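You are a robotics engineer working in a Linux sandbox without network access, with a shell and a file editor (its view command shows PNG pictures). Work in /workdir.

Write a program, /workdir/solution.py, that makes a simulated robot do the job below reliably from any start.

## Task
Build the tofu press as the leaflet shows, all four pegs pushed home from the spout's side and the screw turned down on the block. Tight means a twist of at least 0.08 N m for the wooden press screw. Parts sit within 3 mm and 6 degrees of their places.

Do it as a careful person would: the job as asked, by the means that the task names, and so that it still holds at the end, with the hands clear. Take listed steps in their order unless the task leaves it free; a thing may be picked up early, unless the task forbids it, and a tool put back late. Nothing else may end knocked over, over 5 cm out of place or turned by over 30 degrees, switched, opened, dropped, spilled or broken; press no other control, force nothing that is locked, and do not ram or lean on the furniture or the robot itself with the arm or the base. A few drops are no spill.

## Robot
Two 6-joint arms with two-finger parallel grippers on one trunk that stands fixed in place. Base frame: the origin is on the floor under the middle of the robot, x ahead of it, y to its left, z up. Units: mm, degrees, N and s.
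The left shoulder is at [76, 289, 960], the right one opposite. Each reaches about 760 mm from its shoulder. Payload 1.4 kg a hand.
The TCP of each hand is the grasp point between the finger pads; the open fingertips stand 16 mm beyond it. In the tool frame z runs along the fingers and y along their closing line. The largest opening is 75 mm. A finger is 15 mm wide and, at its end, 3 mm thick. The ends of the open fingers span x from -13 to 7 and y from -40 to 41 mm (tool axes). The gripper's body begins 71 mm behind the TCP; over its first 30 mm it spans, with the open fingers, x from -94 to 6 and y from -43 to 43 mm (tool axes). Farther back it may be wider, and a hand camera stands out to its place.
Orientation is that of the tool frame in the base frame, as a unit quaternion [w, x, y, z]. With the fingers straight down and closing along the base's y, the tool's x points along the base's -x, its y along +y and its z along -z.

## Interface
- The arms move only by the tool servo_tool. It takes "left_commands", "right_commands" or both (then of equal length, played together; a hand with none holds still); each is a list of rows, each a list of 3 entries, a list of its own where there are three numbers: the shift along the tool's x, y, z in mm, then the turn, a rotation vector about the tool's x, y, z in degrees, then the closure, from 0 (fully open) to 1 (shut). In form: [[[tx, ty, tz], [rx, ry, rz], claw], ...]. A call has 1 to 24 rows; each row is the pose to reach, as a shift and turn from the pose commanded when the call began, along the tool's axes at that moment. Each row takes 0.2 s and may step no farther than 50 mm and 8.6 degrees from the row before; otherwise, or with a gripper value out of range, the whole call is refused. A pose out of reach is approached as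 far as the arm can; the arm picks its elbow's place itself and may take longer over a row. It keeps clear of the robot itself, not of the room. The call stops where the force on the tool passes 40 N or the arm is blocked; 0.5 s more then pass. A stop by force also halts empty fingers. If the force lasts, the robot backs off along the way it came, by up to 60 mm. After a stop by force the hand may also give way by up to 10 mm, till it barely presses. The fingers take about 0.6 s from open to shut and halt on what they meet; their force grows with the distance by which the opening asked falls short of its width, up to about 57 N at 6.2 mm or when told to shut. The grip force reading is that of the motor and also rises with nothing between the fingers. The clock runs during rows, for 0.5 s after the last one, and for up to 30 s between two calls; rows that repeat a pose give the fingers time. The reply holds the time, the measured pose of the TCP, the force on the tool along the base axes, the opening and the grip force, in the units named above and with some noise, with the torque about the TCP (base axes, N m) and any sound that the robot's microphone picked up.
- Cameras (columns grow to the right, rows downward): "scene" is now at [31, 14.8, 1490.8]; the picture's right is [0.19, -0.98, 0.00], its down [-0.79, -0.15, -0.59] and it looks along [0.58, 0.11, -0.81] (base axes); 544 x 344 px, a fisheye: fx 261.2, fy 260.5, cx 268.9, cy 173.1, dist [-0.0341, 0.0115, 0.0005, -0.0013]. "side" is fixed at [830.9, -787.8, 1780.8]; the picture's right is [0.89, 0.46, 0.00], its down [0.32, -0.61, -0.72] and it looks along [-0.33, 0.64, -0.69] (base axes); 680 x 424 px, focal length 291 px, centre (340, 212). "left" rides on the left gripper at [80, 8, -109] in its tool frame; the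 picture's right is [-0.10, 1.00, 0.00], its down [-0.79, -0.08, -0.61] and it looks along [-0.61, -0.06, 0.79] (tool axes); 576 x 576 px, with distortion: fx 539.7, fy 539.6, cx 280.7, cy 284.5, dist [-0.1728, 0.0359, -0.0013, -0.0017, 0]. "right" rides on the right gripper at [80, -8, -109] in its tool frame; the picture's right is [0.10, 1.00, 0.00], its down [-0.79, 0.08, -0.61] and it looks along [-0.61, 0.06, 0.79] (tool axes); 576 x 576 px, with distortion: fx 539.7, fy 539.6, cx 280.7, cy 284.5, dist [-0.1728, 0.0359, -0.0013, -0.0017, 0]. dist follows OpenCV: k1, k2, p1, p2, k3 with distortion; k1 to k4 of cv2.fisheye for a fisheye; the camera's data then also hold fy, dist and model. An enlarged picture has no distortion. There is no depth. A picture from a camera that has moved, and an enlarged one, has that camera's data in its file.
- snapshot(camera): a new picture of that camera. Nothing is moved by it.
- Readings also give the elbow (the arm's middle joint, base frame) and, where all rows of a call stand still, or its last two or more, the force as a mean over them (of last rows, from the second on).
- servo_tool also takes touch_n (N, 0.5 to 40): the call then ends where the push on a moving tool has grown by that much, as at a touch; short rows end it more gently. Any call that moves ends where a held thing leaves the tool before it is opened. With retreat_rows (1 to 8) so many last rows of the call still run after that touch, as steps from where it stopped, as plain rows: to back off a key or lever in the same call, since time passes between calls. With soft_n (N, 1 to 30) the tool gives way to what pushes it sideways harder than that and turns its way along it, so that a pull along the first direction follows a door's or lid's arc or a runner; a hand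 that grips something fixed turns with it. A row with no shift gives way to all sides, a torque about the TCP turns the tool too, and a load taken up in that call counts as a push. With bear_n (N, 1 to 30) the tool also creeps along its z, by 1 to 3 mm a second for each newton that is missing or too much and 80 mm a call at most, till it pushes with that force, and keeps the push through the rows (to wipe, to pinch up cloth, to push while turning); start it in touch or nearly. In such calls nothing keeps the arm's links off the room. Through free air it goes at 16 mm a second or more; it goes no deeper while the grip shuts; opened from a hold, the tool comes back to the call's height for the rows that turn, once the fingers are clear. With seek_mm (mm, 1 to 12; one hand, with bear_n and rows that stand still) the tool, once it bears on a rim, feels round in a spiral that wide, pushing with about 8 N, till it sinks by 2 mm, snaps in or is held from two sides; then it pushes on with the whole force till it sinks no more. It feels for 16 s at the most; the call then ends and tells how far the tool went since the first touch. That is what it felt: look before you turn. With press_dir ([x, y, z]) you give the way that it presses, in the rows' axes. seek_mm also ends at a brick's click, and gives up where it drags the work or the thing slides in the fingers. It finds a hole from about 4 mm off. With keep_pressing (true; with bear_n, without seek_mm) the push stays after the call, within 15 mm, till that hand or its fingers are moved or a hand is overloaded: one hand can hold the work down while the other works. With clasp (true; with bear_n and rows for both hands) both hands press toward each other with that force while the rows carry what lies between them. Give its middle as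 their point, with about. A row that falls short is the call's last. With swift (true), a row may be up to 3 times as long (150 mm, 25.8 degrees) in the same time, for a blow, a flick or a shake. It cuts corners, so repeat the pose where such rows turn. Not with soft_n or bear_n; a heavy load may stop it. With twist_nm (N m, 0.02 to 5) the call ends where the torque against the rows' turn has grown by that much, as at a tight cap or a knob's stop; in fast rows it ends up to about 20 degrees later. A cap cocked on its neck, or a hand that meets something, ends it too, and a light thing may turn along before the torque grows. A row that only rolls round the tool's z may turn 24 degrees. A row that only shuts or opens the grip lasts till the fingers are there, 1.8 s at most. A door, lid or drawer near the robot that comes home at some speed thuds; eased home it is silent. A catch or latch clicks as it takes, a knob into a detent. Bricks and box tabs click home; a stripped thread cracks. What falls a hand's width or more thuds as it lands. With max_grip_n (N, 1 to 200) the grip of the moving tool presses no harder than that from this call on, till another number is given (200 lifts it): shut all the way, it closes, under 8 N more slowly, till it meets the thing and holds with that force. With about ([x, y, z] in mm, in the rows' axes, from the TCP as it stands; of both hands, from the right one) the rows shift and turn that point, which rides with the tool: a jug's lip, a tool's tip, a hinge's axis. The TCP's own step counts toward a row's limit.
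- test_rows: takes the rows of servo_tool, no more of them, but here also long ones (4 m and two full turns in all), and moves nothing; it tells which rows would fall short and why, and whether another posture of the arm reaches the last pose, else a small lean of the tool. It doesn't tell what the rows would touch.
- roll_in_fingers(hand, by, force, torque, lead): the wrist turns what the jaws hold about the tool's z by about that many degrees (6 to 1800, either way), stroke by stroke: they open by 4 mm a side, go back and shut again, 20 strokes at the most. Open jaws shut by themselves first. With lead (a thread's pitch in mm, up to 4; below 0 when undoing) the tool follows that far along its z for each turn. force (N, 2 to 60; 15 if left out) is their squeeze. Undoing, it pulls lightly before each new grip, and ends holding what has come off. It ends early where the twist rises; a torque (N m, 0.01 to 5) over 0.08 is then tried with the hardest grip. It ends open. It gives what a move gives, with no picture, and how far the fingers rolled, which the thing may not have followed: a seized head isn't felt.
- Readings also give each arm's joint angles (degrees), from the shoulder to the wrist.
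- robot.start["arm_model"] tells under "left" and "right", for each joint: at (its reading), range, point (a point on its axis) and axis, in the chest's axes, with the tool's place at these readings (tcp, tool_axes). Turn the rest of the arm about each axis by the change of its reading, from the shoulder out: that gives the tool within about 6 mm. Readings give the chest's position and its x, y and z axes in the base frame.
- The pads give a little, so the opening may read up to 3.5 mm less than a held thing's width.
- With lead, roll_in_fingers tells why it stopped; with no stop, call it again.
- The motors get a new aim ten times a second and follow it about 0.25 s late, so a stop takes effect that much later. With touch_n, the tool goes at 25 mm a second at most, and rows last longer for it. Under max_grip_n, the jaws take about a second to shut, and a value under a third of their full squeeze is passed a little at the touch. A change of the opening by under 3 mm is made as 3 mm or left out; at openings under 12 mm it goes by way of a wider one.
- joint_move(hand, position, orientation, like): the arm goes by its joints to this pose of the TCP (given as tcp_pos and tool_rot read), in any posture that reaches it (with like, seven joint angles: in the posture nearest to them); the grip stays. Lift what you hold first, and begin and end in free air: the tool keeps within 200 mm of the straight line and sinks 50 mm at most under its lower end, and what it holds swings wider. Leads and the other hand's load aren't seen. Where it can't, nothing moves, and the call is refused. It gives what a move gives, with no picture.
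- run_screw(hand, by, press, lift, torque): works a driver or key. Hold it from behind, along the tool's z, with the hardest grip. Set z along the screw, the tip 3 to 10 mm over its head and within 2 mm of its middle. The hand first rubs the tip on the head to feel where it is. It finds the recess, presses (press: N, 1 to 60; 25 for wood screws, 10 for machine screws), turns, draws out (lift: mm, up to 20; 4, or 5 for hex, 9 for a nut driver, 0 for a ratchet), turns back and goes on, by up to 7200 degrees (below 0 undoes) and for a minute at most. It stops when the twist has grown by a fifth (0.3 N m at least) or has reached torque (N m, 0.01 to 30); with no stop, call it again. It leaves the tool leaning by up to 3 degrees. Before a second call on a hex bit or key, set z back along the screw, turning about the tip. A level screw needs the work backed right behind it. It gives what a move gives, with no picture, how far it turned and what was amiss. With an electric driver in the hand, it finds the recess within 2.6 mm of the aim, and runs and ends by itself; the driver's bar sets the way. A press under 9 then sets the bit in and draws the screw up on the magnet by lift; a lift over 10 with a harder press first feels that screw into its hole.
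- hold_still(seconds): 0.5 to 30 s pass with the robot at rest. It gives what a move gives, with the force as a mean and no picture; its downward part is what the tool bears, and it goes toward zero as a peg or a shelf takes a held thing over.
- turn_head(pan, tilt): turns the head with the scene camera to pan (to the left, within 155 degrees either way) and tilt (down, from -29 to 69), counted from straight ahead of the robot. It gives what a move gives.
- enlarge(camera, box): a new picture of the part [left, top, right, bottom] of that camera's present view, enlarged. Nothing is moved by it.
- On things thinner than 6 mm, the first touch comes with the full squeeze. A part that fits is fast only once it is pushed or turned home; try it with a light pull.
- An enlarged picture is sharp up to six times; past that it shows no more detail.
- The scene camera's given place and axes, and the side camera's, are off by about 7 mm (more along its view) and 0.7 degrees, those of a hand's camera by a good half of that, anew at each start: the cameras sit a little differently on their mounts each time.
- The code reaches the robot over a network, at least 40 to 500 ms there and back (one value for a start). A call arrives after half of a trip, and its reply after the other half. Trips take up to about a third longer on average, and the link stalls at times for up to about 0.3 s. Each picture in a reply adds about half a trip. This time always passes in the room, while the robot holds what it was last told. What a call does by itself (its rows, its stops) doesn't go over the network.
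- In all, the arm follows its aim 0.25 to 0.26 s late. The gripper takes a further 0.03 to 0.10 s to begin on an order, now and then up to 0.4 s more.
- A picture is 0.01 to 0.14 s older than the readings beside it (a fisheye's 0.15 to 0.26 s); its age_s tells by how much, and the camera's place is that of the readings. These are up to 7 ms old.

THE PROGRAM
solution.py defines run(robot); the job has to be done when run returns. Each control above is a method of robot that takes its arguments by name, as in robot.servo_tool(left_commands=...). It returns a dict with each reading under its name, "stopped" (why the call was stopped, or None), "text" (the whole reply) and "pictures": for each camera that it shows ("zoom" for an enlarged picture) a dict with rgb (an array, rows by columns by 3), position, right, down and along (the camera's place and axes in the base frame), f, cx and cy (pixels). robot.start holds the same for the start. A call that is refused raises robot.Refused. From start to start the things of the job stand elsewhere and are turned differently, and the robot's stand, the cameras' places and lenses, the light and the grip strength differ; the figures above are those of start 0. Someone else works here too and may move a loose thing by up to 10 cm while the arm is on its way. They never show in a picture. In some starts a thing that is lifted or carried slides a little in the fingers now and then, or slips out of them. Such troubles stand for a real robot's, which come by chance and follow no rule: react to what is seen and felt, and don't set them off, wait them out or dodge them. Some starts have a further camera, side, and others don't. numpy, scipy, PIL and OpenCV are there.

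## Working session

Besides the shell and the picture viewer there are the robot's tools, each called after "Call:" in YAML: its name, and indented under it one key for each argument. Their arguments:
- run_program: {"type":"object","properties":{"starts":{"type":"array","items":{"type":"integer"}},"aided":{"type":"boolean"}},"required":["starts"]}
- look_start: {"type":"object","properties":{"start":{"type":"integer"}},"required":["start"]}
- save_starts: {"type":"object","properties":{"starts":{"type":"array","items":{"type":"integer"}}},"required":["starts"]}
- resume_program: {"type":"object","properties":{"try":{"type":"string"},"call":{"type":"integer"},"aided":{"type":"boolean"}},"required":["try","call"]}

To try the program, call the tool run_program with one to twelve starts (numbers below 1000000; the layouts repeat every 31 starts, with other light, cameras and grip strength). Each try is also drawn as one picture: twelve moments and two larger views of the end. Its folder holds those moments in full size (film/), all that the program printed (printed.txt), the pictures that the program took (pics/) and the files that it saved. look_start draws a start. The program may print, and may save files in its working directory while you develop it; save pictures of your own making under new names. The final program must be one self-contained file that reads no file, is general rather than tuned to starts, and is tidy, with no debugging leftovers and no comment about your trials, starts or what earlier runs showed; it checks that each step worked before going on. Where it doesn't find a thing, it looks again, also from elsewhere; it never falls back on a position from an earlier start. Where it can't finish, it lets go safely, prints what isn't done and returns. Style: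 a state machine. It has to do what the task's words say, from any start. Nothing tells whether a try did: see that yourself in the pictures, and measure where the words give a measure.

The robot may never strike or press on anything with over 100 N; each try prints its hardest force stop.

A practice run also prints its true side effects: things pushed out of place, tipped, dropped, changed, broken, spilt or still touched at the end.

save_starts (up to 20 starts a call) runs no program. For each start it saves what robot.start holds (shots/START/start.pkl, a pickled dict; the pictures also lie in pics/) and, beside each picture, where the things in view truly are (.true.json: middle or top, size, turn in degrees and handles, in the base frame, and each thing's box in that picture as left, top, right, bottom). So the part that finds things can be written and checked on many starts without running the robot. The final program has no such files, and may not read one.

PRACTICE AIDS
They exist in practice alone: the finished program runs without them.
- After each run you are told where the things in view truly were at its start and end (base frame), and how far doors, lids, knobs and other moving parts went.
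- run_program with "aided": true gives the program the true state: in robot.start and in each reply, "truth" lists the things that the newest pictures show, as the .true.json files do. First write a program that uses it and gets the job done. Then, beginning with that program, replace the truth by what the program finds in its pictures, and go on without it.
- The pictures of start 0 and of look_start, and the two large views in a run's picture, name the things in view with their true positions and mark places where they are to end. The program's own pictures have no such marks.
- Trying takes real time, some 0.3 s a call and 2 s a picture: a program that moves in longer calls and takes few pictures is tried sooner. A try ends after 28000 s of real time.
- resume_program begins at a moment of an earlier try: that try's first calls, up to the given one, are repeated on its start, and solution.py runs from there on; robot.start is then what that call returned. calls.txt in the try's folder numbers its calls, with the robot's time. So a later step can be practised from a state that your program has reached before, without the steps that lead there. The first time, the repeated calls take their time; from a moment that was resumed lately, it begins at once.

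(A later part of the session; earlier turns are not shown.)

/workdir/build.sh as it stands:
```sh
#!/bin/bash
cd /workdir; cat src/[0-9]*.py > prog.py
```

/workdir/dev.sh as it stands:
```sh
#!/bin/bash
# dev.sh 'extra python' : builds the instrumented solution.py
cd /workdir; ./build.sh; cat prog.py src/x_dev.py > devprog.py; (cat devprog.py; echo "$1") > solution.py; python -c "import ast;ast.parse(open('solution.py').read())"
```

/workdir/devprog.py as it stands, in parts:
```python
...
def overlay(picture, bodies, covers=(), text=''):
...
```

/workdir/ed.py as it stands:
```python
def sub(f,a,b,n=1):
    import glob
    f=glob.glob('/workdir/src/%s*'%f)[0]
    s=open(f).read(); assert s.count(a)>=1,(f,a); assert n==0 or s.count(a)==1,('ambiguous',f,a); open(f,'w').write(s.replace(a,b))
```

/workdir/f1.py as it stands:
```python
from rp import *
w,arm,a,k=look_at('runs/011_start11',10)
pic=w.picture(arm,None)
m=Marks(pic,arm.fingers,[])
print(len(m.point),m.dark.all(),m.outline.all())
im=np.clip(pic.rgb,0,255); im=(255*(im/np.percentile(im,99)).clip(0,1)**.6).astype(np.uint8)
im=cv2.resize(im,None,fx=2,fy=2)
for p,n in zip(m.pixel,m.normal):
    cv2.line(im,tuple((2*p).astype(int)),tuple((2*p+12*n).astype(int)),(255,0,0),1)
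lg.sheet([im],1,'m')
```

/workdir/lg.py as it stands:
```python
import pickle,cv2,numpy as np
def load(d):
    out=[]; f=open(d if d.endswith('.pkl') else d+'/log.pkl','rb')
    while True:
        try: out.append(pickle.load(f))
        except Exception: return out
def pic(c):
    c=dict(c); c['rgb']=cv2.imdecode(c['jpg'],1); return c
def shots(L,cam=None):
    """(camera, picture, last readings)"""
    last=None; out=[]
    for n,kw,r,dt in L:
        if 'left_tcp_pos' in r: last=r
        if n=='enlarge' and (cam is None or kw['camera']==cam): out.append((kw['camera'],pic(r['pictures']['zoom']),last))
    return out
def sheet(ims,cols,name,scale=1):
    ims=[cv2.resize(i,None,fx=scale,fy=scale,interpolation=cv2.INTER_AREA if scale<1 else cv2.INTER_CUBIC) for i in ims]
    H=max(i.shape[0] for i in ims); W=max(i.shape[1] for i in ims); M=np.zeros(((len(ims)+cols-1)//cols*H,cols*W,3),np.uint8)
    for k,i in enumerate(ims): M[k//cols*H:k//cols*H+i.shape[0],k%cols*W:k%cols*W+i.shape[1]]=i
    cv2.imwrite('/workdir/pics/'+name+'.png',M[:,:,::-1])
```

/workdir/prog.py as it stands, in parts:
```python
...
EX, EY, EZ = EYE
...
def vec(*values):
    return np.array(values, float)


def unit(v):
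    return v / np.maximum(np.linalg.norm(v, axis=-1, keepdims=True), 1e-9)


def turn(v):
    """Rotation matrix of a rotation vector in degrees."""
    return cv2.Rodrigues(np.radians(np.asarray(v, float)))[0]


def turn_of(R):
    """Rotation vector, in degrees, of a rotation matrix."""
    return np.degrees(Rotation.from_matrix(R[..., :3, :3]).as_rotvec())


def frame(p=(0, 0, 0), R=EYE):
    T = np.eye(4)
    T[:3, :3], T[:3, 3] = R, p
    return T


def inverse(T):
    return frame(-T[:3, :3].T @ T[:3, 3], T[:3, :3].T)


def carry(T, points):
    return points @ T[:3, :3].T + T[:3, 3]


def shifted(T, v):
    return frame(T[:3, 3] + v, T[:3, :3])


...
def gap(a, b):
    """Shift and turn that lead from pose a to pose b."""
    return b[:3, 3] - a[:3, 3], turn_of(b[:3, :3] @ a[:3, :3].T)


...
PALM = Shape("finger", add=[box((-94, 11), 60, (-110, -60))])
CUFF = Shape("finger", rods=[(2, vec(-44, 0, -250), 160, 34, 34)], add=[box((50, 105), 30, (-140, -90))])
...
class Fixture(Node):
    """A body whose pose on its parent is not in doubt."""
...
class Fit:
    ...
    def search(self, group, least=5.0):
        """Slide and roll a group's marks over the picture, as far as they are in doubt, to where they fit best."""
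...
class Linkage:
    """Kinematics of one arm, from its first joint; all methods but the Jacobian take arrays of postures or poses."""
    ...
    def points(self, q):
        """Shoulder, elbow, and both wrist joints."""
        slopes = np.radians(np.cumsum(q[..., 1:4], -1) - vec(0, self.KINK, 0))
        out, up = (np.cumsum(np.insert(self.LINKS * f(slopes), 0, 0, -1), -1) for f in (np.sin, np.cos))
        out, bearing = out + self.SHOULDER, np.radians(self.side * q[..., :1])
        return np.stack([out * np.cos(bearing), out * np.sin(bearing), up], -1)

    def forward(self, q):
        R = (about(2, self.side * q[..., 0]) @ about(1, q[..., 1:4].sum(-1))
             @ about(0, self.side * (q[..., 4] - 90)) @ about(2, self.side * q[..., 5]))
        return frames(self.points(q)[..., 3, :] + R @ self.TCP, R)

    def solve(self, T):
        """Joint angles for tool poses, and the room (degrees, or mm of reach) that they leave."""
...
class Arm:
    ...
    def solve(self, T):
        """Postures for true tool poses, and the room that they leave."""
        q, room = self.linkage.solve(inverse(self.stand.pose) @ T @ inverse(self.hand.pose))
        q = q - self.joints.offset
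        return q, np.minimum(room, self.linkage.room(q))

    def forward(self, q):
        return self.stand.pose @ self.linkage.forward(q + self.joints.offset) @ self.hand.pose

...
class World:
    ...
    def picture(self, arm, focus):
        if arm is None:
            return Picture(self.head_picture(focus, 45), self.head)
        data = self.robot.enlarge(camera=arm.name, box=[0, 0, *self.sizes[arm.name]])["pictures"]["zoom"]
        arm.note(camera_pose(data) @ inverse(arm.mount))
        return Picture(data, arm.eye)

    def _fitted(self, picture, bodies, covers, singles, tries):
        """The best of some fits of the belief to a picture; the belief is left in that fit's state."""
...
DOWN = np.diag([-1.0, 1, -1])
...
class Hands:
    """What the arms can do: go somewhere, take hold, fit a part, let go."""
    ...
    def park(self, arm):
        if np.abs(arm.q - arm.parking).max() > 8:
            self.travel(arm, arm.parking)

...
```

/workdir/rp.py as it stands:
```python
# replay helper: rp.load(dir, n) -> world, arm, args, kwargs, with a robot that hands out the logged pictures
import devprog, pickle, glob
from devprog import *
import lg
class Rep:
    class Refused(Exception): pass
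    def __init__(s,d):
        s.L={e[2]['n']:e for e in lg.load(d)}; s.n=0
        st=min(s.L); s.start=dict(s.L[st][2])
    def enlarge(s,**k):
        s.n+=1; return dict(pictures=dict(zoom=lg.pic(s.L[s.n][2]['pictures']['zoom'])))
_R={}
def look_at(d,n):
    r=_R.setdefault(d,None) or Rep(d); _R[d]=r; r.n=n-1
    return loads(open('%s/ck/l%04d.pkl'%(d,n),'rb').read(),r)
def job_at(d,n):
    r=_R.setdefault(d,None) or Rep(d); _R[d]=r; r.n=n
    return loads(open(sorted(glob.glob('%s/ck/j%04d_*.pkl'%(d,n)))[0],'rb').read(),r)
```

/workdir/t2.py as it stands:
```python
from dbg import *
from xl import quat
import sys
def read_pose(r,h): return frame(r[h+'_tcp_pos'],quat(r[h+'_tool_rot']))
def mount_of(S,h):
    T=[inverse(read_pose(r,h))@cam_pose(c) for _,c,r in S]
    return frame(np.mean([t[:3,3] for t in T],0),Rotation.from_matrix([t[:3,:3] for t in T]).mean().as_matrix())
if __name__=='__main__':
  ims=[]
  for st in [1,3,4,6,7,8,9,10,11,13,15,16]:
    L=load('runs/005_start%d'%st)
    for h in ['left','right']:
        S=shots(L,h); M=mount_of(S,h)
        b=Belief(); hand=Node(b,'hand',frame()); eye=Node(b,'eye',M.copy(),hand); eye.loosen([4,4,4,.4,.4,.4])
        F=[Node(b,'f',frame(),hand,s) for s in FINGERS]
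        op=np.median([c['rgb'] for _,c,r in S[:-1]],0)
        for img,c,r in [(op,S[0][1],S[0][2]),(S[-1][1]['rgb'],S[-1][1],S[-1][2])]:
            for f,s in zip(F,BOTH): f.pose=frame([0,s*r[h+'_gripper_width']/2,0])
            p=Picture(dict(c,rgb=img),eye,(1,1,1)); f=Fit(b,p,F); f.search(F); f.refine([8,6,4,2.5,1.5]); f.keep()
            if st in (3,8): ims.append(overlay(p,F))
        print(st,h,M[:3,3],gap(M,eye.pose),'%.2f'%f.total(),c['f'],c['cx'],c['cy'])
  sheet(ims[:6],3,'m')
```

View /workdir/pics/m.png

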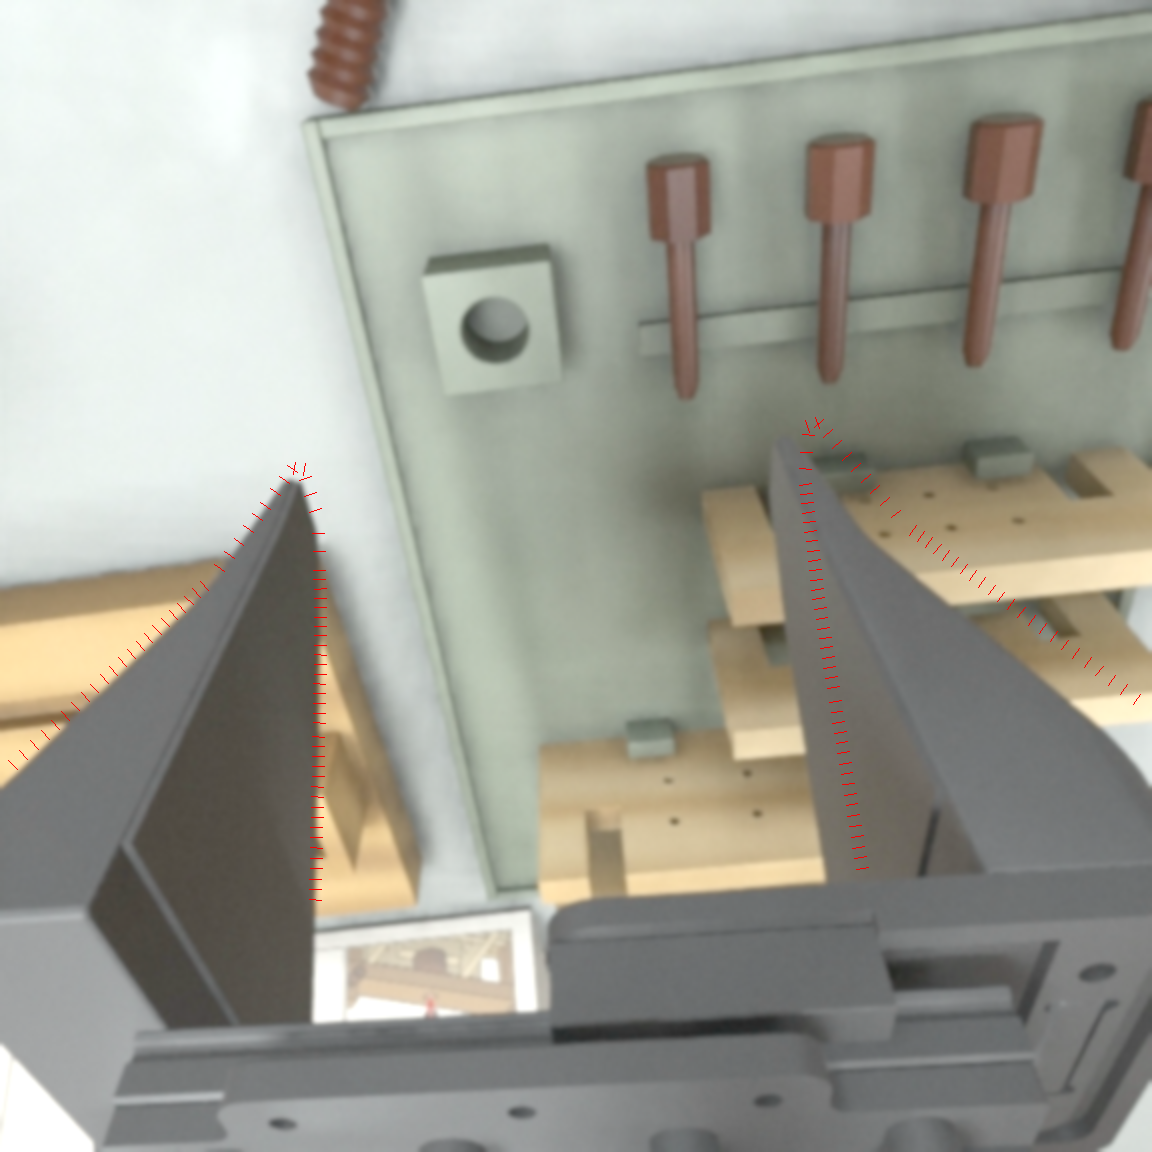

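```bash
cd /workdir && cat >> f1.py <<'E'
for o in (0,1):
    s=np.flatnonzero(m.owner==o)
    for i in s[[5,-5]]: print(o,m.pixel[i],m.normal[i])
E
python f1.py; sed -n 1,60p t4.py
```

```text
148 True True
0 [ 30.7 355.7] [0.7 0.7]
0 [161.1 429.3] [-1. -0.]
1 [539.9 324.4] [-0.6  0.8]
1 [424.8 413.5] [ 1.  -0.2]
from t2 import *
MT=pickle.load(open('mounts.pkl','rb'))
def nominal(S,h):
    M=mount_of(S,h); M[:3,3]=[80,8 if h=='left' else -8,-109.5]; return M
def white_of(c):
    a=c['rgb'].reshape(-1,3)[::7].astype(float); s=(a.max(1)-a.min(1))/(a.max(1)+1); k=(s<.2)&(a.mean(1)>60)
    return np.ones(3)
def fit_start(st,show=None):
    L=load('runs/005_start%d'%st); b=Belief()
    truth=[r['truth'] for n,kw,r,dt in L if n=='snapshot'][0]
    bodies=from_truth(b,truth); H=shots(L,'scene')
    head=Node(b,'head',cam_pose(H[0][1])); head.loosen([7,7,7,.7,.7,.7]); out=[]; ims=[]
    for _,c,r in H[:4]:
        p=Picture(c,head,(1,1,1)); F=Fit(b,p,bodies); F.search(bodies); F.refine([6,4,2.5,1.5]); F.keep()
        out.append(dict(cam='scene',pic=c,eye=head,score=F.total(),r=r))
    for h in ['left','right']:
        S=shots(L,h); M=nominal(S,h); m=MT[st,h]; M=shifted(turned(M,m[3:]),m[:3])
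        hand=Node(b,h,frame()); eye=Node(b,'eye',M,hand); fing=[Node(b,'f',frame(),hand,s) for s in FINGERS]+[Node(b,'palm',frame(),hand,PALM)]
        for _,c,r in S:
            T=cam_pose(c)@inverse(nominal(S,h)); best=None
            for f,s in zip(fing,BOTH): f.pose=frame([0,s*r[h+'_gripper_width']/2,0])
            p=Picture(c,eye,(1,1,1)); sv=b.save(); prior=[T]
            if out[-1]['cam']==h and out[-1]['score']>.4: prior.append(T@inverse(out[-1]['read'])@out[-1]['hand'])
            for T0 in prior[::-1]:
                b.restore(sv); hand.put(T0,[7,7,7,2.5,2.5,2.5])
                F=Fit(b,p,bodies,fing); F.search(bodies); F.refine([12,9,6,4,2.5,1.5]); F.keep()
                if best is None or F.total()>best[0]: best=(F.total(),b.save())
                if best[0]>.5: break
            b.restore(best[1])
            if best[0]<.35: Tn=hand.pose.copy(); b.restore(sv); hand.pose=Tn
            out.append(dict(cam=h,pic=c,eye=eye.world(),read=T,hand=hand.pose.copy(),score=best[0],r=r,cov=b.cov[np.ix_(hand.slot,hand.slot)],fing=[f.world() for f in fing]))
            if show==h: ims.append(overlay(p,bodies+fing[:2],fing[2:],text='%.2f'%best[0]))
    for o in out[:4]: o['eye']=head.pose.copy()
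    if show: sheet(ims[:7]+ims[-3:-1],3,'m')
    return dict(views=out,things=[(n.name,n.pose) for n in bodies],truth=truth)
if __name__=='__main__':
  for st in map(int,sys.argv[1:]):
    R=fit_start(st,'left' if len(sys.argv)==2 else None); 
    for o in R['views']: o['pic']={k:v for k,v in o['pic'].items() if k!='rgb'}
    pickle.dump(R,open('runs/005_start%d/fit.pkl'%st,'wb'))
    print(st,' '.join('%.2f'%o['score'] for o in R['views']))
    if len(sys.argv)==2:
      for o in R['views'][4:]: print(o['cam'][0],'%.2f'%o['score'],*gap(o['read'],o['hand']),np.sqrt(np.diag(o['cov'])),o['r'][o['cam']+'_joint angles'])
```

```bash
cd /workdir && python - <<'E'
from ed import sub
sub('20',"outward = unit(np.cross(b - a, a - vec(80, 0, -109))) * side","outward = unit(np.cross(a - vec(80, 0, -109), b - a)) * side")
sub('40',"self.covers = self.fingers + self.limbs + [Fixture(PALM, self.hand), Fixture(CUFF, self.hand)]","self.covers = self.fingers + [Fixture(PALM, self.hand), Fixture(CUFF, self.hand)] + self.limbs")
sub('55',"cover in arm.covers[:2]]","cover in arm.covers[:3]]")
E
./dev.sh '' && cat > f1.py <<'E'
from rp import *
ims=[]
for st,ns in ((11,(10,12,14,18,20,22)),(1,(10,12,14,18,20,22)),(13,(10,12,14,18,20,22))):
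  d='runs/011_start%d'%st
  ns=[int(f[-8:-4]) for f in sorted(glob.glob(d+'/ck/l*.pkl'))][:6]
  for n in ns:
    w,arm,a,k=look_at(d,n)
    pic=w.picture(arm,None); e0=arm.eye.pose
    fit=w._fitted(pic,arm.fingers,[],[],8)
    print(st,n,arm.name,arm.width,[round(s,2) for s in fit.score.values()],*gap(e0,arm.eye.pose))
    if st==11: ims.append(overlay(pic,arm.fingers,[]))
lg.sheet(ims,3,'m')
E
OMP_NUM_THREADS=1 python f1.py
```

```text
11 10 left 75.1 [0.91, 0.51] [ 5.8  3.1 -4.5] [-0.2 -0.  -0. ]
11 12 left 24.8 [0.9, 0.89] [ 1.6 -1.6 -1. ] [-0. -0.  0.]
11 14 left 49.6 [0.92, 0.79] [1.7 1.5 2.1] [-0.3  0.1  0.1]
11 18 right 75.1 [0.82, 0.91] [-3.   1.4  6.3] [ 0.1  0.  -0.1]
11 20 right 24.5 [0.91, 0.92] [ 0.1 -1.8 -0.5] [ 0.  -0.   0.1]
11 22 right 49.6 [0.71, 0.92] [ 0.1 -0.2 -0.5] [ 0.1 -0.  -0. ]
1 10 left 75.0 [0.89, 0.63] [-0.9  2.8  0.2] [ 0.2  0.1 -0.3]
1 12 left 24.6 [0.87, 0.91] [-1.6 -1.   2.5] [ 0.1  0.1 -0.1]
1 14 left 49.7 [0.94, 0.53] [0.7 1.2 1.5] [-0.2  0.1 -0. ]
1 17 right 75.0 [0.74, 0.92] [ 2.2  1.7 -0.9] [ 0.3 -0.1 -0.2]
1 19 right 25.1 [0.93, 0.82] [-0.6 -0.2  1.8] [ 0.6 -0.1 -0.1]
1 21 right 49.9 [0.67, 0.93] [0.7 1.  0.5] [ 0.2 -0.  -0.2]
13 10 left 75.0 [0.94, 0.58] [ 2.1 -2.7  0.8] [-0.   0.   0.2]
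13 12 left 25.1 [0.9, 0.89] [ 4.  -1.7  0.3] [ 0.1 -0.   0.1]
13 14 left 50.1 [0.92, 0.75] [0.4 1.9 1.4] [-0.4  0.1  0.2]
13 17 right 75.0 [0.72, 0.89] [ 3.5 -2.2  0.9] [-0.   0.1  0.1]
13 19 right 24.8 [0.9, 0.85] [ 3.3 -1.7  0.1] [-0.   0.1  0.1]
13 21 right 49.8 [0.66, 0.94] [ 1.2 -0.2 -0.4] [ 0.1 -0.  -0. ]
```

View /workdir/pics/m.png

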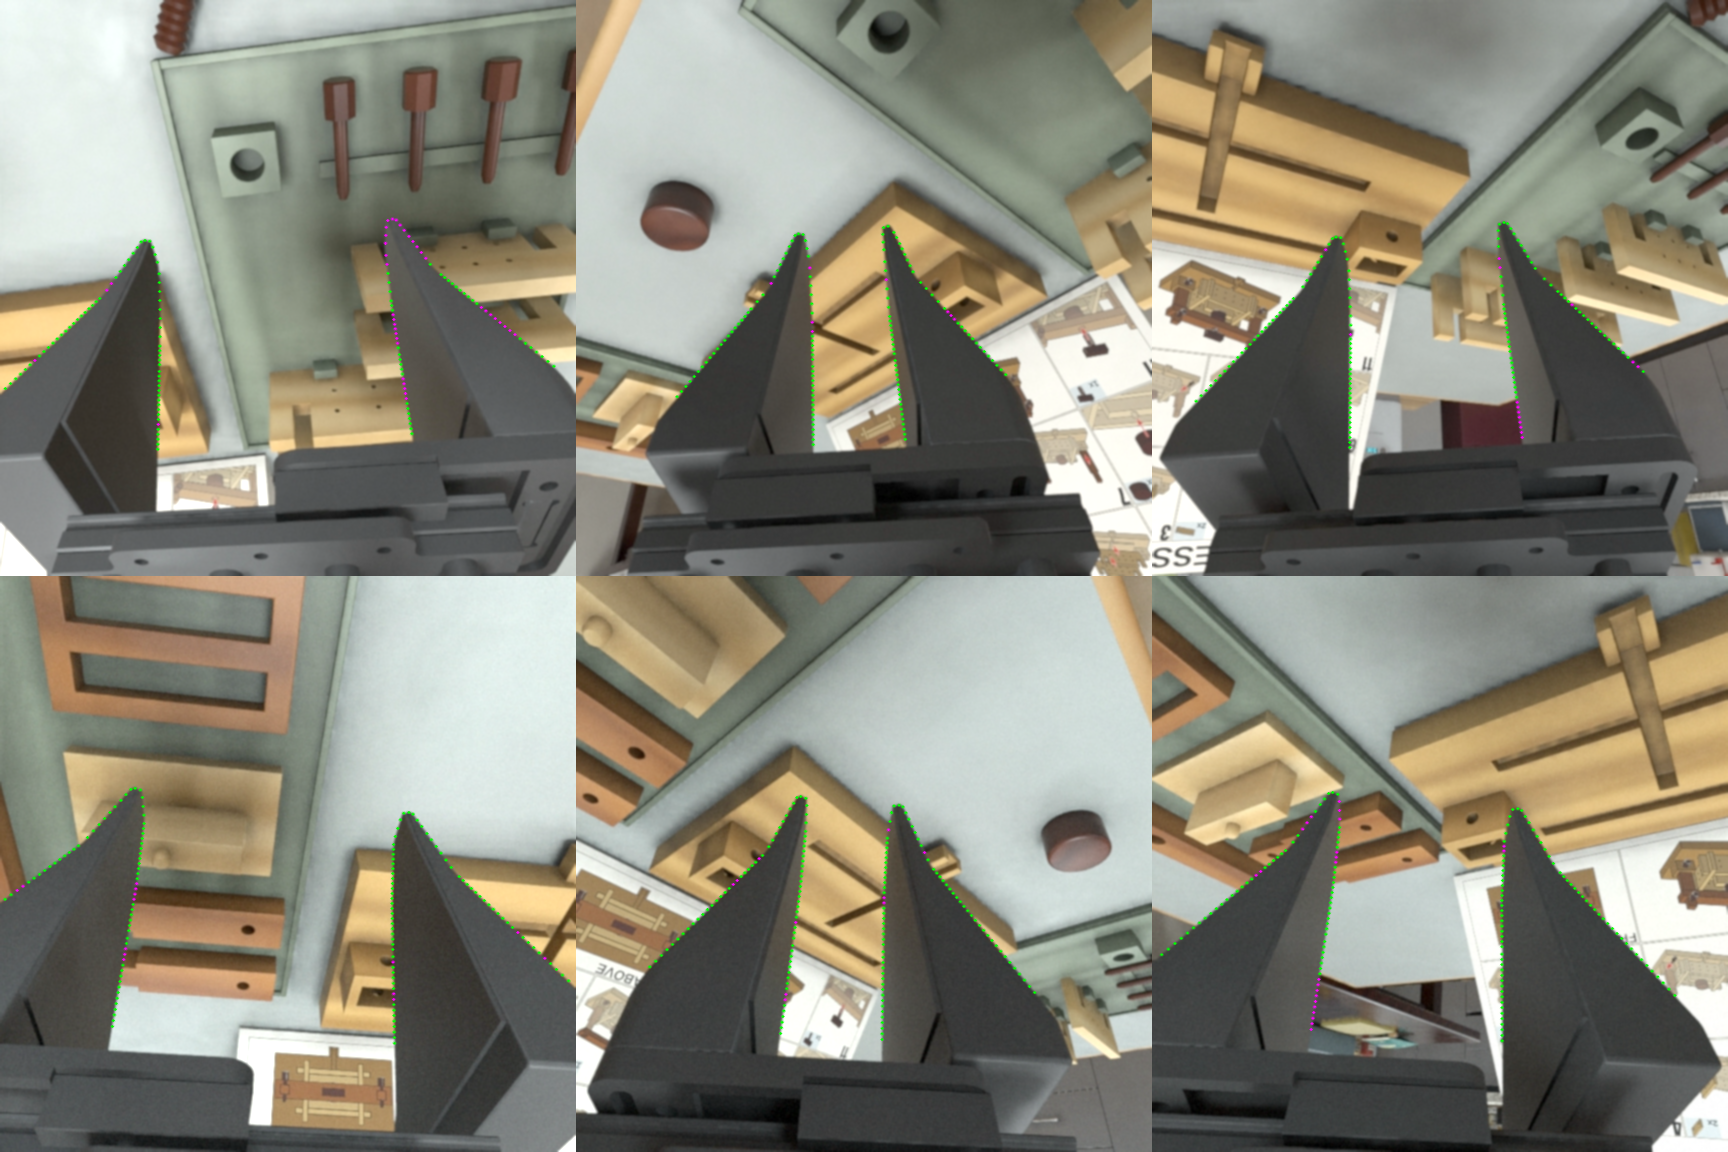

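```bash
cd /workdir && cat > src/e7.py <<'E'

import pickle
def run(robot):
    w=World(robot); h=Hands(w); rng=np.random.default_rng(1); out=[]
    for a in w.arms: h.park(a)
    while len(out)<260:
        arm=w.arms[len(out)%2]
        tilt=rng.uniform(0,80); az=rng.uniform(-70,70)
        R=turn(az*EZ)@turn(-tilt*EY)@DOWN@turn(rng.uniform(-110,110)*EZ)
        y=rng.uniform(-330,120)*arm.side; z=rng.uniform(752,950)
        P=np.array([frame((x,y,z),R) for x in np.arange(480,150,-18.)])
        q,room=arm.linkage.solve(np.array([shifted(T,-arm.root) for T in P])); ok=np.flatnonzero(room>3)
        if len(ok)<8 or np.diff(ok).max()>1: continue
        q=q[ok]; path=np.vstack([np.linspace(arm.aim,q[0],6)[1:-1],q])
        poses=inverse(arm.linkage.forward(arm.aim))@arm.linkage.forward(path)
        rows=[[T[:3,3].tolist(),turn_of(T).tolist(),0.6] for T in poses]
        try: r=robot.test_rows(**{arm.name+'_commands':rows})
        except robot.Refused as e: print(str(e)[:100]); continue
        out.append((arm.side,path,r['text']))
    pickle.dump(out,open('body.pkl','wb'))
    for o in out[:3]: print(o[2][:300])
E
./build.sh; cat prog.py src/e7.py > solution.py
```

```text
(no output)
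```

Call:
run_program:
  starts: [0]
  aided: true

```text
start 0: the program ran to its end; ended at 57 s after 262 calls; force stops 0; side effects: none; picture: runs/012_start0/film.png
truly, at the start (base frame, mm): tofu press base middle [585.0, -87.0, 771.0], turned -84.0 degrees; long side board middle [665.0, 234.0, 781.0], turned -89.0 degrees; long side board middle [610.0, 233.0, 781.0], turned -89.0 degrees; short end board middle [555.0, 277.0, 777.0], turned -89.0 degrees; short end board middle [500.0, 277.0, 777.0], turned -89.0 degrees; slatted drain grate middle [393.0, -369.0, 755.0], turned -92.0 degrees; press lid middle [496.0, -372.0, 776.0], turned -92.0 degrees; round pressure block middle [412.0, 44.0, 753.0], turned 95.0 degrees; press upright middle [641.0, -378.0, 757.0], turned -2.0 degrees; press upright middle [579.0, -376.0, 757.0], turned -2.0 degrees; cross beam middle [503.0, -504.0, 758.0], turned -2.0 degrees; locking peg middle [419.0, 333.0, 755.0], turned -89.0 degrees; locking peg middle [420.0, 289.0, 755.0], turned -89.0 degrees; locking peg middle [420.0, 245.0, 755.0], turned -89.0 degrees; locking peg middle [421.0, 201.0, 755.0], turned -89.0 degrees; wooden press screw middle [416.0, -93.0, 749.0], turned -92.0 degrees
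truly, at the end (base frame, mm): tofu press base middle [585.0, -87.0, 771.0], turned -84.0 degrees; long side board middle [665.0, 234.0, 781.0], turned -89.0 degrees; long side board middle [610.0, 233.0, 781.0], turned -89.0 degrees; short end board middle [555.0, 277.0, 777.0], turned -89.0 degrees; short end board middle [500.0, 277.0, 777.0], turned -89.0 degrees; slatted drain grate middle [393.0, -369.0, 755.0], turned -92.0 degrees; press lid middle [496.0, -372.0, 776.0], turned -92.0 degrees; round pressure block middle [412.0, 44.0, 753.0], turned 95.0 degrees; press upright middle [641.0, -378.0, 757.0], turned -2.0 degrees; press upright middle [579.0, -376.0, 757.0], turned -2.0 degrees; cross beam middle [503.0, -504.0, 758.0], turned -2.0 degrees; locking peg middle [419.0, 333.0, 755.0], turned -89.0 degrees; locking peg middle [420.0, 289.0, 755.0], turned -89.0 degrees; locking peg middle [420.0, 245.0, 755.0], turned -89.0 degrees; locking peg middle [421.0, 201.0, 755.0], turned -89.0 degrees; wooden press screw middle [416.0, -93.0, 749.0], turned -92.0 degrees
every row is in reach
right hand would fall short: row 15, 16, 17, 18, 19, 20, 21, 22, 23 (row 15: the arm would meet the robot's body; short by 12.0 mm and 0.0 degrees; no clear posture reaches the last pose from here)
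left hand would fall short: row 16, 17, 18, 19, 20 (row 16: the arm would meet the robot's body; short by 6.0 mm and 0.0 degrees; no clear posture reaches the last pose from here; it does with the tool turned by [8.0, 12.0, -3.0] degrees about the base axes)
```

```bash
cd /workdir && cat > b1.py <<'E'
from prog import *
import pickle,re
np.set_printoptions(precision=0,suppress=True,linewidth=170)
D=pickle.load(open('runs/012_start0/body.pkl','rb')); hit=[]; ok=[]
import collections; c=collections.Counter()
for side,path,t in D:
    m=re.search(r'\(row (\d+): ([^;]*); short by ([\d.]+)',t); L=Linkage(side); root=vec(60,-300*side,960)
    c[m and m.group(2)]+=1
    n=len(path) if not m else int(m.group(1))-1
    f=lambda q: (np.diag([1,side,1,1])@shifted(L.forward(q),root), (L.points(q)+root)*(1,side,1))
    ok+=[f(q) for q in path[4:n]]
    if m and 'body' in m.group(2) and n>4:
        s=min(float(m.group(3))/18,1); hit.append(f(path[n]*(1-s)+path[n-1]*s))
print(c,len(hit),len(ok))
pickle.dump((hit,ok),open('body2.pkl','wb'))
for T,P in sorted(hit,key=lambda h:h[0][1,3])[::2]:
    print('tcp',T[:3,3],'w2',P[3],'w1',P[2],'cam',carry(T,vec(85,0,-115)),'rear',carry(T,vec(-94,0,-85)))
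E
python b1.py
```

```text
Counter({"the arm would meet the robot's body": 174, None: 86}) 174 3588
tcp [ 218. -328.  826.] w2 [ 226. -286.  993.] w1 [ 225. -286. 1067.] cam [ 193. -410.  940.] rear [ 241. -238.  912.]
tcp [ 300. -327.  804.] w2 [ 232. -420.  932.] w1 [ 217. -409. 1004.] cam [ 178. -402.  805.] rear [ 311. -368.  923.]
tcp [ 273. -325.  930.] w2 [ 184. -429. 1034.] w1 [ 170. -415. 1105.] cam [ 131. -341.  940.] rear [ 277. -412. 1021.]
tcp [ 286. -321.  939.] w2 [ 215. -300. 1095.] w1 [ 169. -300. 1152.] cam [ 148. -304.  974.] rear [ 305. -312. 1064.]
tcp [ 264. -319.  754.] w2 [ 266. -245.  909.] w1 [ 256. -248.  982.] cam [ 170. -333.  860.] rear [ 324. -241.  834.]
tcp [ 318. -309.  786.] w2 [ 224. -417.  882.] w1 [ 193. -395.  945.] cam [ 185. -292.  837.] rear [ 312. -421.  845.]
tcp [ 249. -307.  827.] w2 [ 184. -380.  969.] w1 [ 159. -364. 1037.] cam [ 126. -279.  894.] rear [ 264. -393.  919.]
tcp [ 298. -286.  853.] w2 [ 196. -201.  963.] w1 [ 168. -222. 1028.] cam [ 189. -197.  825.] rear [ 270. -261.  974.]
tcp [ 243. -281.  939.] w2 [ 198. -352. 1090.] w1 [ 171. -342. 1158.] cam [ 119. -269. 1010.] rear [ 277. -355. 1036.]
tcp [ 310. -277.  863.] w2 [ 261. -426.  934.] w1 [ 261. -426. 1008.] cam [ 182. -342.  856.] rear [ 343. -377.  933.]
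tcp [ 318. -273.  796.] w2 [ 261. -250.  956.] w1 [ 223. -259. 1020.] cam [ 186. -238.  840.] rear [ 346. -273.  920.]
tcp [ 233. -271.  894.] w2 [ 244. -282. 1065.] w1 [ 230. -283. 1138.] cam [ 129. -261.  991.] rear [ 308. -287.  994.]
tcp [ 264. -270.  924.] w2 [ 136. -219. 1027.] w1 [  99. -259. 1076.] cam [ 123. -279.  903.] rear [ 232. -217. 1034.]
tcp [ 245. -267.  811.] w2 [ 189. -206.  961.] w1 [ 175. -216. 1033.] cam [ 200. -340.  925.] rear [ 220. -165.  881.]
tcp [ 256. -262.  758.] w2 [ 226. -303.  922.] w1 [ 219. -303.  995.] cam [ 269. -180.  874.] rear [ 220. -351.  840.]
tcp [ 189. -258.  931.] w2 [ 183. -302. 1098.] w1 [ 183. -302. 1172.] cam [ 197. -174. 1046.] rear [ 178. -352. 1016.]
tcp [ 237. -257.  943.] w2 [ 109. -237. 1056.] w1 [  76. -280. 1106.] cam [ 117. -334.  958.] rear [ 191. -191. 1041.]
tcp [ 228. -252.  844.] w2 [ 255. -233. 1013.] w1 [ 249. -235. 1087.] cam [ 133. -257.  951.] rear [ 312. -231.  937.]
tcp [ 288. -238.  804.] w2 [ 259. -299.  962.] w1 [ 228. -299. 1029.] cam [ 181. -322.  850.] rear [ 327. -244.  924.]
tcp [ 174. -234.  906.] w2 [  95. -237. 1059.] w1 [  82. -261. 1128.] cam [  36. -214.  936.] rear [ 186. -250. 1031.]
tcp [ 205. -233.  834.] w2 [ 212. -136.  976.] w1 [ 224. -123. 1048.] cam [ 105. -213.  934.] rear [ 273. -153.  905.]
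tcp [ 298. -229.  774.] w2 [ 223. -221.  929.] w1 [ 183. -240.  988.] cam [ 179. -295.  820.] rear [ 301. -181.  892.]
tcp [ 256. -226.  919.] w2 [ 180. -322. 1039.] w1 [ 130. -313. 1093.] cam [ 132. -297.  912.] rear [ 262. -272. 1036.]
tcp [ 185. -219.  905.] w2 [ 132. -305. 1044.] w1 [  93. -302. 1107.] cam [  65. -200.  981.] rear [ 209. -311.  988.]
tcp [ 296. -217.  772.] w2 [ 222. -219.  927.] w1 [ 182. -239.  986.] cam [ 179. -288.  815.] rear [ 299. -175.  891.]
tcp [ 251. -216.  797.] w2 [ 199. -257.  956.] w1 [ 180. -263. 1027.] cam [ 226. -130.  908.] rear [ 217. -308.  877.]
tcp [ 238. -209.  808.] w2 [ 200. -161.  969.] w1 [ 189. -173. 1041.] cam [ 151. -273.  903.] rear [ 256. -125.  900.]
tcp [ 273. -205.  893.] w2 [ 229. -352.  970.] w1 [ 194. -342. 1034.] cam [ 177. -302.  851.] rear [ 291. -283.  991.]
tcp [ 322. -200.  799.] w2 [ 242. -323.  889.] w1 [ 184. -315.  935.] cam [ 183. -212.  830.] rear [ 333. -308.  864.]
tcp [ 252. -193.  786.] w2 [ 242. -173.  957.] w1 [ 243. -172. 1031.] cam [183. -92. 861.] rear [ 286. -236.  901.]
tcp [ 303. -189.  769.] w2 [257. -45. 851.] w1 [277. -19. 917.] cam [ 180. -160.  838.] rear [335. -71. 804.]
tcp [ 213. -185.  843.] w2 [ 171. -223. 1006.] w1 [ 145. -241. 1073.] cam [  99. -143.  918.] rear [ 244. -247.  950.]
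tcp [ 206. -180.  867.] w2 [ 195. -142. 1034.] w1 [ 192. -145. 1108.] cam [ 208. -269.  979.] rear [194. -90. 954.]
tcp [ 199. -180.  819.] w2 [ 210. -226.  985.] w1 [ 194. -234. 1056.] cam [  99. -171.  922.] rear [ 271. -230.  911.]
tcp [ 246. -172.  828.] w2 [ 178. -163.  985.] w1 [ 157. -186. 1053.] cam [ 201. -278.  912.] rear [210. -97. 924.]
tcp [ 192. -166.  841.] w2 [148. -68. 975.] w1 [ 159.  -38. 1042.] cam [  62. -120.  879.] rear [ 231. -102.  943.]
tcp [ 246. -162.  843.] w2 [ 161. -134.  990.] w1 [ 145. -160. 1057.] cam [ 149. -245.  907.] rear [226. -84. 941.]
tcp [ 190. -158.  915.] w2 [  82. -125. 1044.] w1 [  80. -139. 1117.] cam [ 109. -249.  989.] rear [139. -70. 991.]
tcp [ 186. -154.  893.] w2 [ 121. -234. 1031.] w1 [  92. -265. 1091.] cam [  76. -115.  976.] rear [ 193. -253.  971.]
tcp [ 227. -147.  848.] w2 [ 200. -242.  988.] w1 [ 158. -260. 1046.] cam [ 104. -203.  896.] rear [ 278. -202.  950.]
tcp [ 240. -133.  761.] w2 [200. -75. 918.] w1 [197. -79. 992.] cam [ 207. -208.  878.] rear [223. -32. 836.]
tcp [ 263. -125.  754.] w2 [ 296. -120.  922.] w1 [ 293. -122.  996.] cam [ 171. -127.  863.] rear [ 351. -120.  844.]
tcp [ 271. -113.  823.] w2 [ 198. -105.  978.] w1 [ 183. -127. 1047.] cam [ 264. -214.  923.] rear [207. -43. 907.]
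tcp [ 210. -111.  762.] w2 [235. -68. 927.] w1 [ 237.  -65. 1001.] cam [ 137. -153.  878.] rear [279. -44. 845.]
tcp [ 303. -106.  759.] w2 [ 227. -103.  913.] w1 [ 212. -120.  984.] cam [189. -30. 801.] rear [ 302. -150.  878.]
tcp [ 200. -101.  875.] w2 [ 158.  -76. 1040.] w1 [ 155.  -81. 1114.] cam [ 244. -172.  991.] rear [133. -33. 959.]
tcp [ 281. -100.  780.] w2 [ 231. -105.  945.] w1 [ 221. -116. 1017.] cam [ 334. -178.  888.] rear [201. -56. 868.]
tcp [236. -99. 797.] w2 [ 184. -177.  942.] w1 [ 156. -205. 1004.] cam [125. -67. 881.] rear [ 256. -192.  881.]
tcp [201. -96. 826.] w2 [ 208. -111.  998.] w1 [ 195. -127. 1069.] cam [ 110. -163.  914.] rear [264. -69. 933.]
tcp [186. -84. 844.] w2 [176.  12. 986.] w1 [ 191.   50. 1047.] cam [ 80.   2. 886.] rear [242. -48. 951.]
tcp [201. -68. 875.] w2 [ 163.  -36. 1040.] w1 [ 161.  -41. 1114.] cam [ 233. -146.  991.] rear [145.  10. 959.]
tcp [297. -59. 760.] w2 [ 255. -187.  867.] w1 [ 210. -213.  921.] cam [191. -64. 856.] rear [ 323. -176.  802.]
tcp [287. -56. 793.] w2 [196. -50. 939.] w1 [ 177.  -84. 1002.] cam [ 180. -141.  835.] rear [267.   3. 904.]
tcp [191. -43. 876.] w2 [ 203. -106. 1036.] w1 [ 192. -121. 1108.] cam [107. -17. 989.] rear [ 254. -118.  957.]
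tcp [182. -38. 838.] w2 [ 146.  -74. 1002.] w1 [ 136. -101. 1071.] cam [ 55. -65. 898.] rear [227. -55. 955.]
tcp [288. -33. 775.] w2 [283. -25. 946.] w1 [ 277.  -32. 1020.] cam [174. -21. 860.] rear [354. -33. 883.]
tcp [300. -26. 894.] w2 [ 242. -171.  967.] w1 [ 184. -212.  987.] cam [178. -96. 869.] rear [ 321. -119.  978.]
tcp [264. -21. 753.] w2 [271. -53. 922.] w1 [265. -60. 995.] cam [181.  31. 858.] rear [322. -83. 847.]
tcp [324. -11. 813.] w2 [216. -41. 943.] w1 [191. -83. 999.] cam [181.  -5. 814.] rear [311. -43. 935.]
tcp [288.  -5. 811.] w2 [211. -83. 943.] w1 [ 181. -125.  996.] cam [ 309. -137.  862.] rear [202.   4. 904.]
tcp [198.   3. 881.] w2 [ 168.   71. 1036.] w1 [ 170.   77. 1110.] cam [118. -49. 987.] rear [220.  99. 961.]
tcp [181.   8. 892.] w2 [ 146. -135.  981.] w1 [ 116. -192. 1017.] cam [ 54. -41. 935.] rear [226. -96. 948.]
tcp [228.  16. 768.] w2 [186. 119. 900.] w1 [192. 141. 970.] cam [133.  -7. 873.] rear [247. 126. 827.]
tcp [256.  19. 813.] w2 [223.  40. 981.] w1 [ 220.   33. 1055.] cam [298. -62. 924.] rear [199.  89. 903.]
tcp [292.  22. 801.] w2 [162.  22. 914.] w1 [147. -24. 970.] cam [183. -69. 812.] rear [237.  79. 901.]
tcp [305.  24. 763.] w2 [234.  55. 916.] w1 [224.  36. 987.] cam [180. -23. 814.] rear [315.  82. 875.]
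tcp [312.  25. 812.] w2 [183.  40. 925.] w1 [168.  -2. 984.] cam [184. -39. 810.] rear [270.  78. 919.]
tcp [243.  32. 808.] w2 [195.  98. 960.] w1 [ 195.   99. 1034.] cam [182. -35. 919.] rear [235. 135. 882.]
tcp [300.  33. 768.] w2 [270.  41. 938.] w1 [ 260.   25. 1009.] cam [181.  -0. 840.] rear [346.  62. 883.]
tcp [282.  35. 779.] w2 [241.  23. 946.] w1 [ 238.   17. 1019.] cam [190. 114. 854.] rear [301. -25. 889.]
tcp [234.  40. 862.] w2 [128.   4. 993.] w1 [ 118.  -40. 1052.] cam [207. -86. 923.] rear [152.  85. 948.]
tcp [191.  45. 854.] w2 [ 221.   82. 1020.] w1 [ 222.   86. 1094.] cam [111.  13. 969.] rear [268. 100. 939.]
tcp [274.  55. 796.] w2 [150.  77. 913.] w1 [144.  50. 982.] cam [212. -43. 879.] rear [196. 136. 854.]
tcp [270.  61. 762.] w2 [294.  29. 929.] w1 [ 282.   12. 1000.] cam [178.   4. 856.] rear [349.  66. 861.]
tcp [192.  63. 835.] w2 [ 203.   87. 1005.] w1 [ 203.   86. 1079.] cam [ 93.  40. 935.] rear [264.  99. 932.]
tcp [189.  67. 818.] w2 [210.  60. 989.] w1 [ 206.   50. 1062.] cam [ 93.  33. 919.] rear [268.  81. 916.]
tcp [326.  77. 755.] w2 [199. 135. 855.] w1 [192. 116. 926.] cam [198.  18. 781.] rear [285. 168. 833.]
tcp [246.  82. 761.] w2 [188. 113. 920.] w1 [183.  99. 992.] cam [172.  -4. 847.] rear [237. 165. 856.]
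tcp [182.  87. 906.] w2 [ 25.  48. 965.] w1 [  31.  -16. 1002.] cam [102. -29. 879.] rear [ 84. 122. 978.]
tcp [276.  98. 797.] w2 [228.  84. 961.] w1 [ 218.   62. 1031.] cam [309.  -4. 891.] rear [210. 148. 893.]
tcp [228. 100. 790.] w2 [234. 142. 957.] w1 [ 234.  142. 1031.] cam [209.  16. 905.] rear [245. 192. 876.]
tcp [322. 103. 804.] w2 [210. 166. 919.] w1 [208. 160. 992.] cam [182.  76. 816.] rear [303. 179. 904.]
tcp [238. 107. 808.] w2 [211.  39. 964.] w1 [ 191.   -5. 1020.] cam [183. -21. 841.] rear [246. 122. 934.]
tcp [216. 109. 815.] w2 [197.  53. 977.] w1 [ 188.   30. 1046.] cam [103. 124. 902.] rear [268.  48. 913.]
tcp [239. 114. 832.] w2 [165. 108. 988.] w1 [ 158.   80. 1055.] cam [127.  36. 875.] rear [239. 157. 951.]
tcp [318. 117. 879.] w2 [196.  41. 973.] w1 [ 171.  -21. 1005.] cam [183.  87. 842.] rear [286.  65. 990.]
tcp [287. 119. 802.] w2 [254. 134. 971.] w1 [ 253.  132. 1045.] cam [165. 158. 867.] rear [331. 109. 921.]
```

```bash
cd /workdir && cat > b2.py <<'E'
from prog import *
import pickle
np.set_printoptions(precision=0,suppress=True,linewidth=170)
hit,ok=pickle.load(open('body2.pkl','rb'))
B=np.array([(85,0,-115,35),(-90,0,-85,20),(-44,0,-166,40),(-90,55,-70,15),(-90,-55,-70,15),(0,55,-70,15),(0,-55,-70,15),(0,0,0,15)])
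def f(T,Z0,B=B):
    c=carry(T,B[:,:3]); return (np.hypot(np.maximum(c[:,0]-150,0),np.maximum(c[:,2]-Z0,0))-B[:,3]).min()
H=[T for T,P in hit if T[0,3]>245]; O=[T for T,P in ok if T[0,3]>245]
for Z0 in (800,820,840,860,880,900,940,1000):
    h=np.array([f(T,Z0) for T in H]); o=np.array([f(T,Z0) for T in O])
    print(Z0,np.percentile(h,[0,10,50,80,90,95,100]),[(m,(h>m).sum(),(o<m).sum()) for m in (10,20,30)],len(h),len(o))
for T,P in hit:
    if T[0,3]>245 and f(T,860)>15: print('%.0f'%f(T,860),'tcp',T[:3,3],'w2',P[3],'w1',P[2],'cam',carry(T,vec(85,0,-115)),'rear',carry(T,vec(-94,0,-85)))
E
python b2.py
```

```text
800 [-12.  -0.  23.  46.  64.  88. 139.] [(10, np.int64(55), np.int64(15)), (20, np.int64(42), np.int64(44)), (30, np.int64(31), np.int64(71))] 78 3183
820 [-12.  -5.  10.  31.  47.  72. 119.] [(10, np.int64(38), np.int64(26)), (20, np.int64(21), np.int64(75)), (30, np.int64(17), np.int64(146))] 78 3183
840 [-12.  -6.   4.  17.  28.  54.  99.] [(10, np.int64(22), np.int64(76)), (20, np.int64(13), np.int64(155)), (30, np.int64(7), np.int64(247))] 78 3183
860 [-20. -10.  -0.   6.  13.  34.  79.] [(10, np.int64(9), np.int64(155)), (20, np.int64(7), np.int64(243)), (30, np.int64(5), np.int64(345))] 78 3183
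880 [-26. -13.  -3.   5.  10.  25.  59.] [(10, np.int64(8), np.int64(225)), (20, np.int64(5), np.int64(325)), (30, np.int64(2), np.int64(439))] 78 3183
900 [-35. -23.  -4.   5.   6.  14.  39.] [(10, np.int64(5), np.int64(295)), (20, np.int64(4), np.int64(408)), (30, np.int64(2), np.int64(552))] 78 3183
940 [-40. -35.  -5.   4.   5.   6.  27.] [(10, np.int64(3), np.int64(436)), (20, np.int64(2), np.int64(578)), (30, np.int64(0), np.int64(718))] 78 3183
1000 [-40. -35.  -5.   4.   5.   6.  27.] [(10, np.int64(3), np.int64(539)), (20, np.int64(2), np.int64(687)), (30, np.int64(0), np.int64(818))] 78 3183
33 tcp [ 254. -213.  918.] w2 [ 198. -302. 1054.] w1 [ 152. -301. 1112.] cam [ 140. -300.  928.] rear [ 271. -243. 1040.]
17 tcp [ 256. -226.  919.] w2 [ 180. -322. 1039.] w1 [ 130. -313. 1093.] cam [ 132. -297.  912.] rear [ 262. -272. 1036.]
49 tcp [ 260. -311.  915.] w2 [ 229. -144.  943.] w1 [ 271. -105.  991.] cam [ 143. -249.  970.] rear [ 303. -192.  908.]
29 tcp [367.  40. 811.] w2 [217. -16. 874.] w1 [183. -77. 899.] cam [318. -94. 819.] rear [257.  70. 866.]
36 tcp [ 254. -273.  845.] w2 [ 253. -309. 1014.] w1 [ 234. -308. 1085.] cam [ 142. -299.  931.] rear [ 323. -291.  950.]
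79 tcp [ 286. -321.  939.] w2 [ 215. -300. 1095.] w1 [ 169. -300. 1152.] cam [ 148. -304.  974.] rear [ 305. -312. 1064.]
27 tcp [369.  61. 773.] w2 [217.  88. 849.] w1 [194.  32. 892.] cam [243.  -2. 746.] rear [304. 125. 861.]
45 tcp [ 273. -325.  930.] w2 [ 184. -429. 1034.] w1 [ 170. -415. 1105.] cam [ 131. -341.  940.] rear [ 277. -412. 1021.]
```

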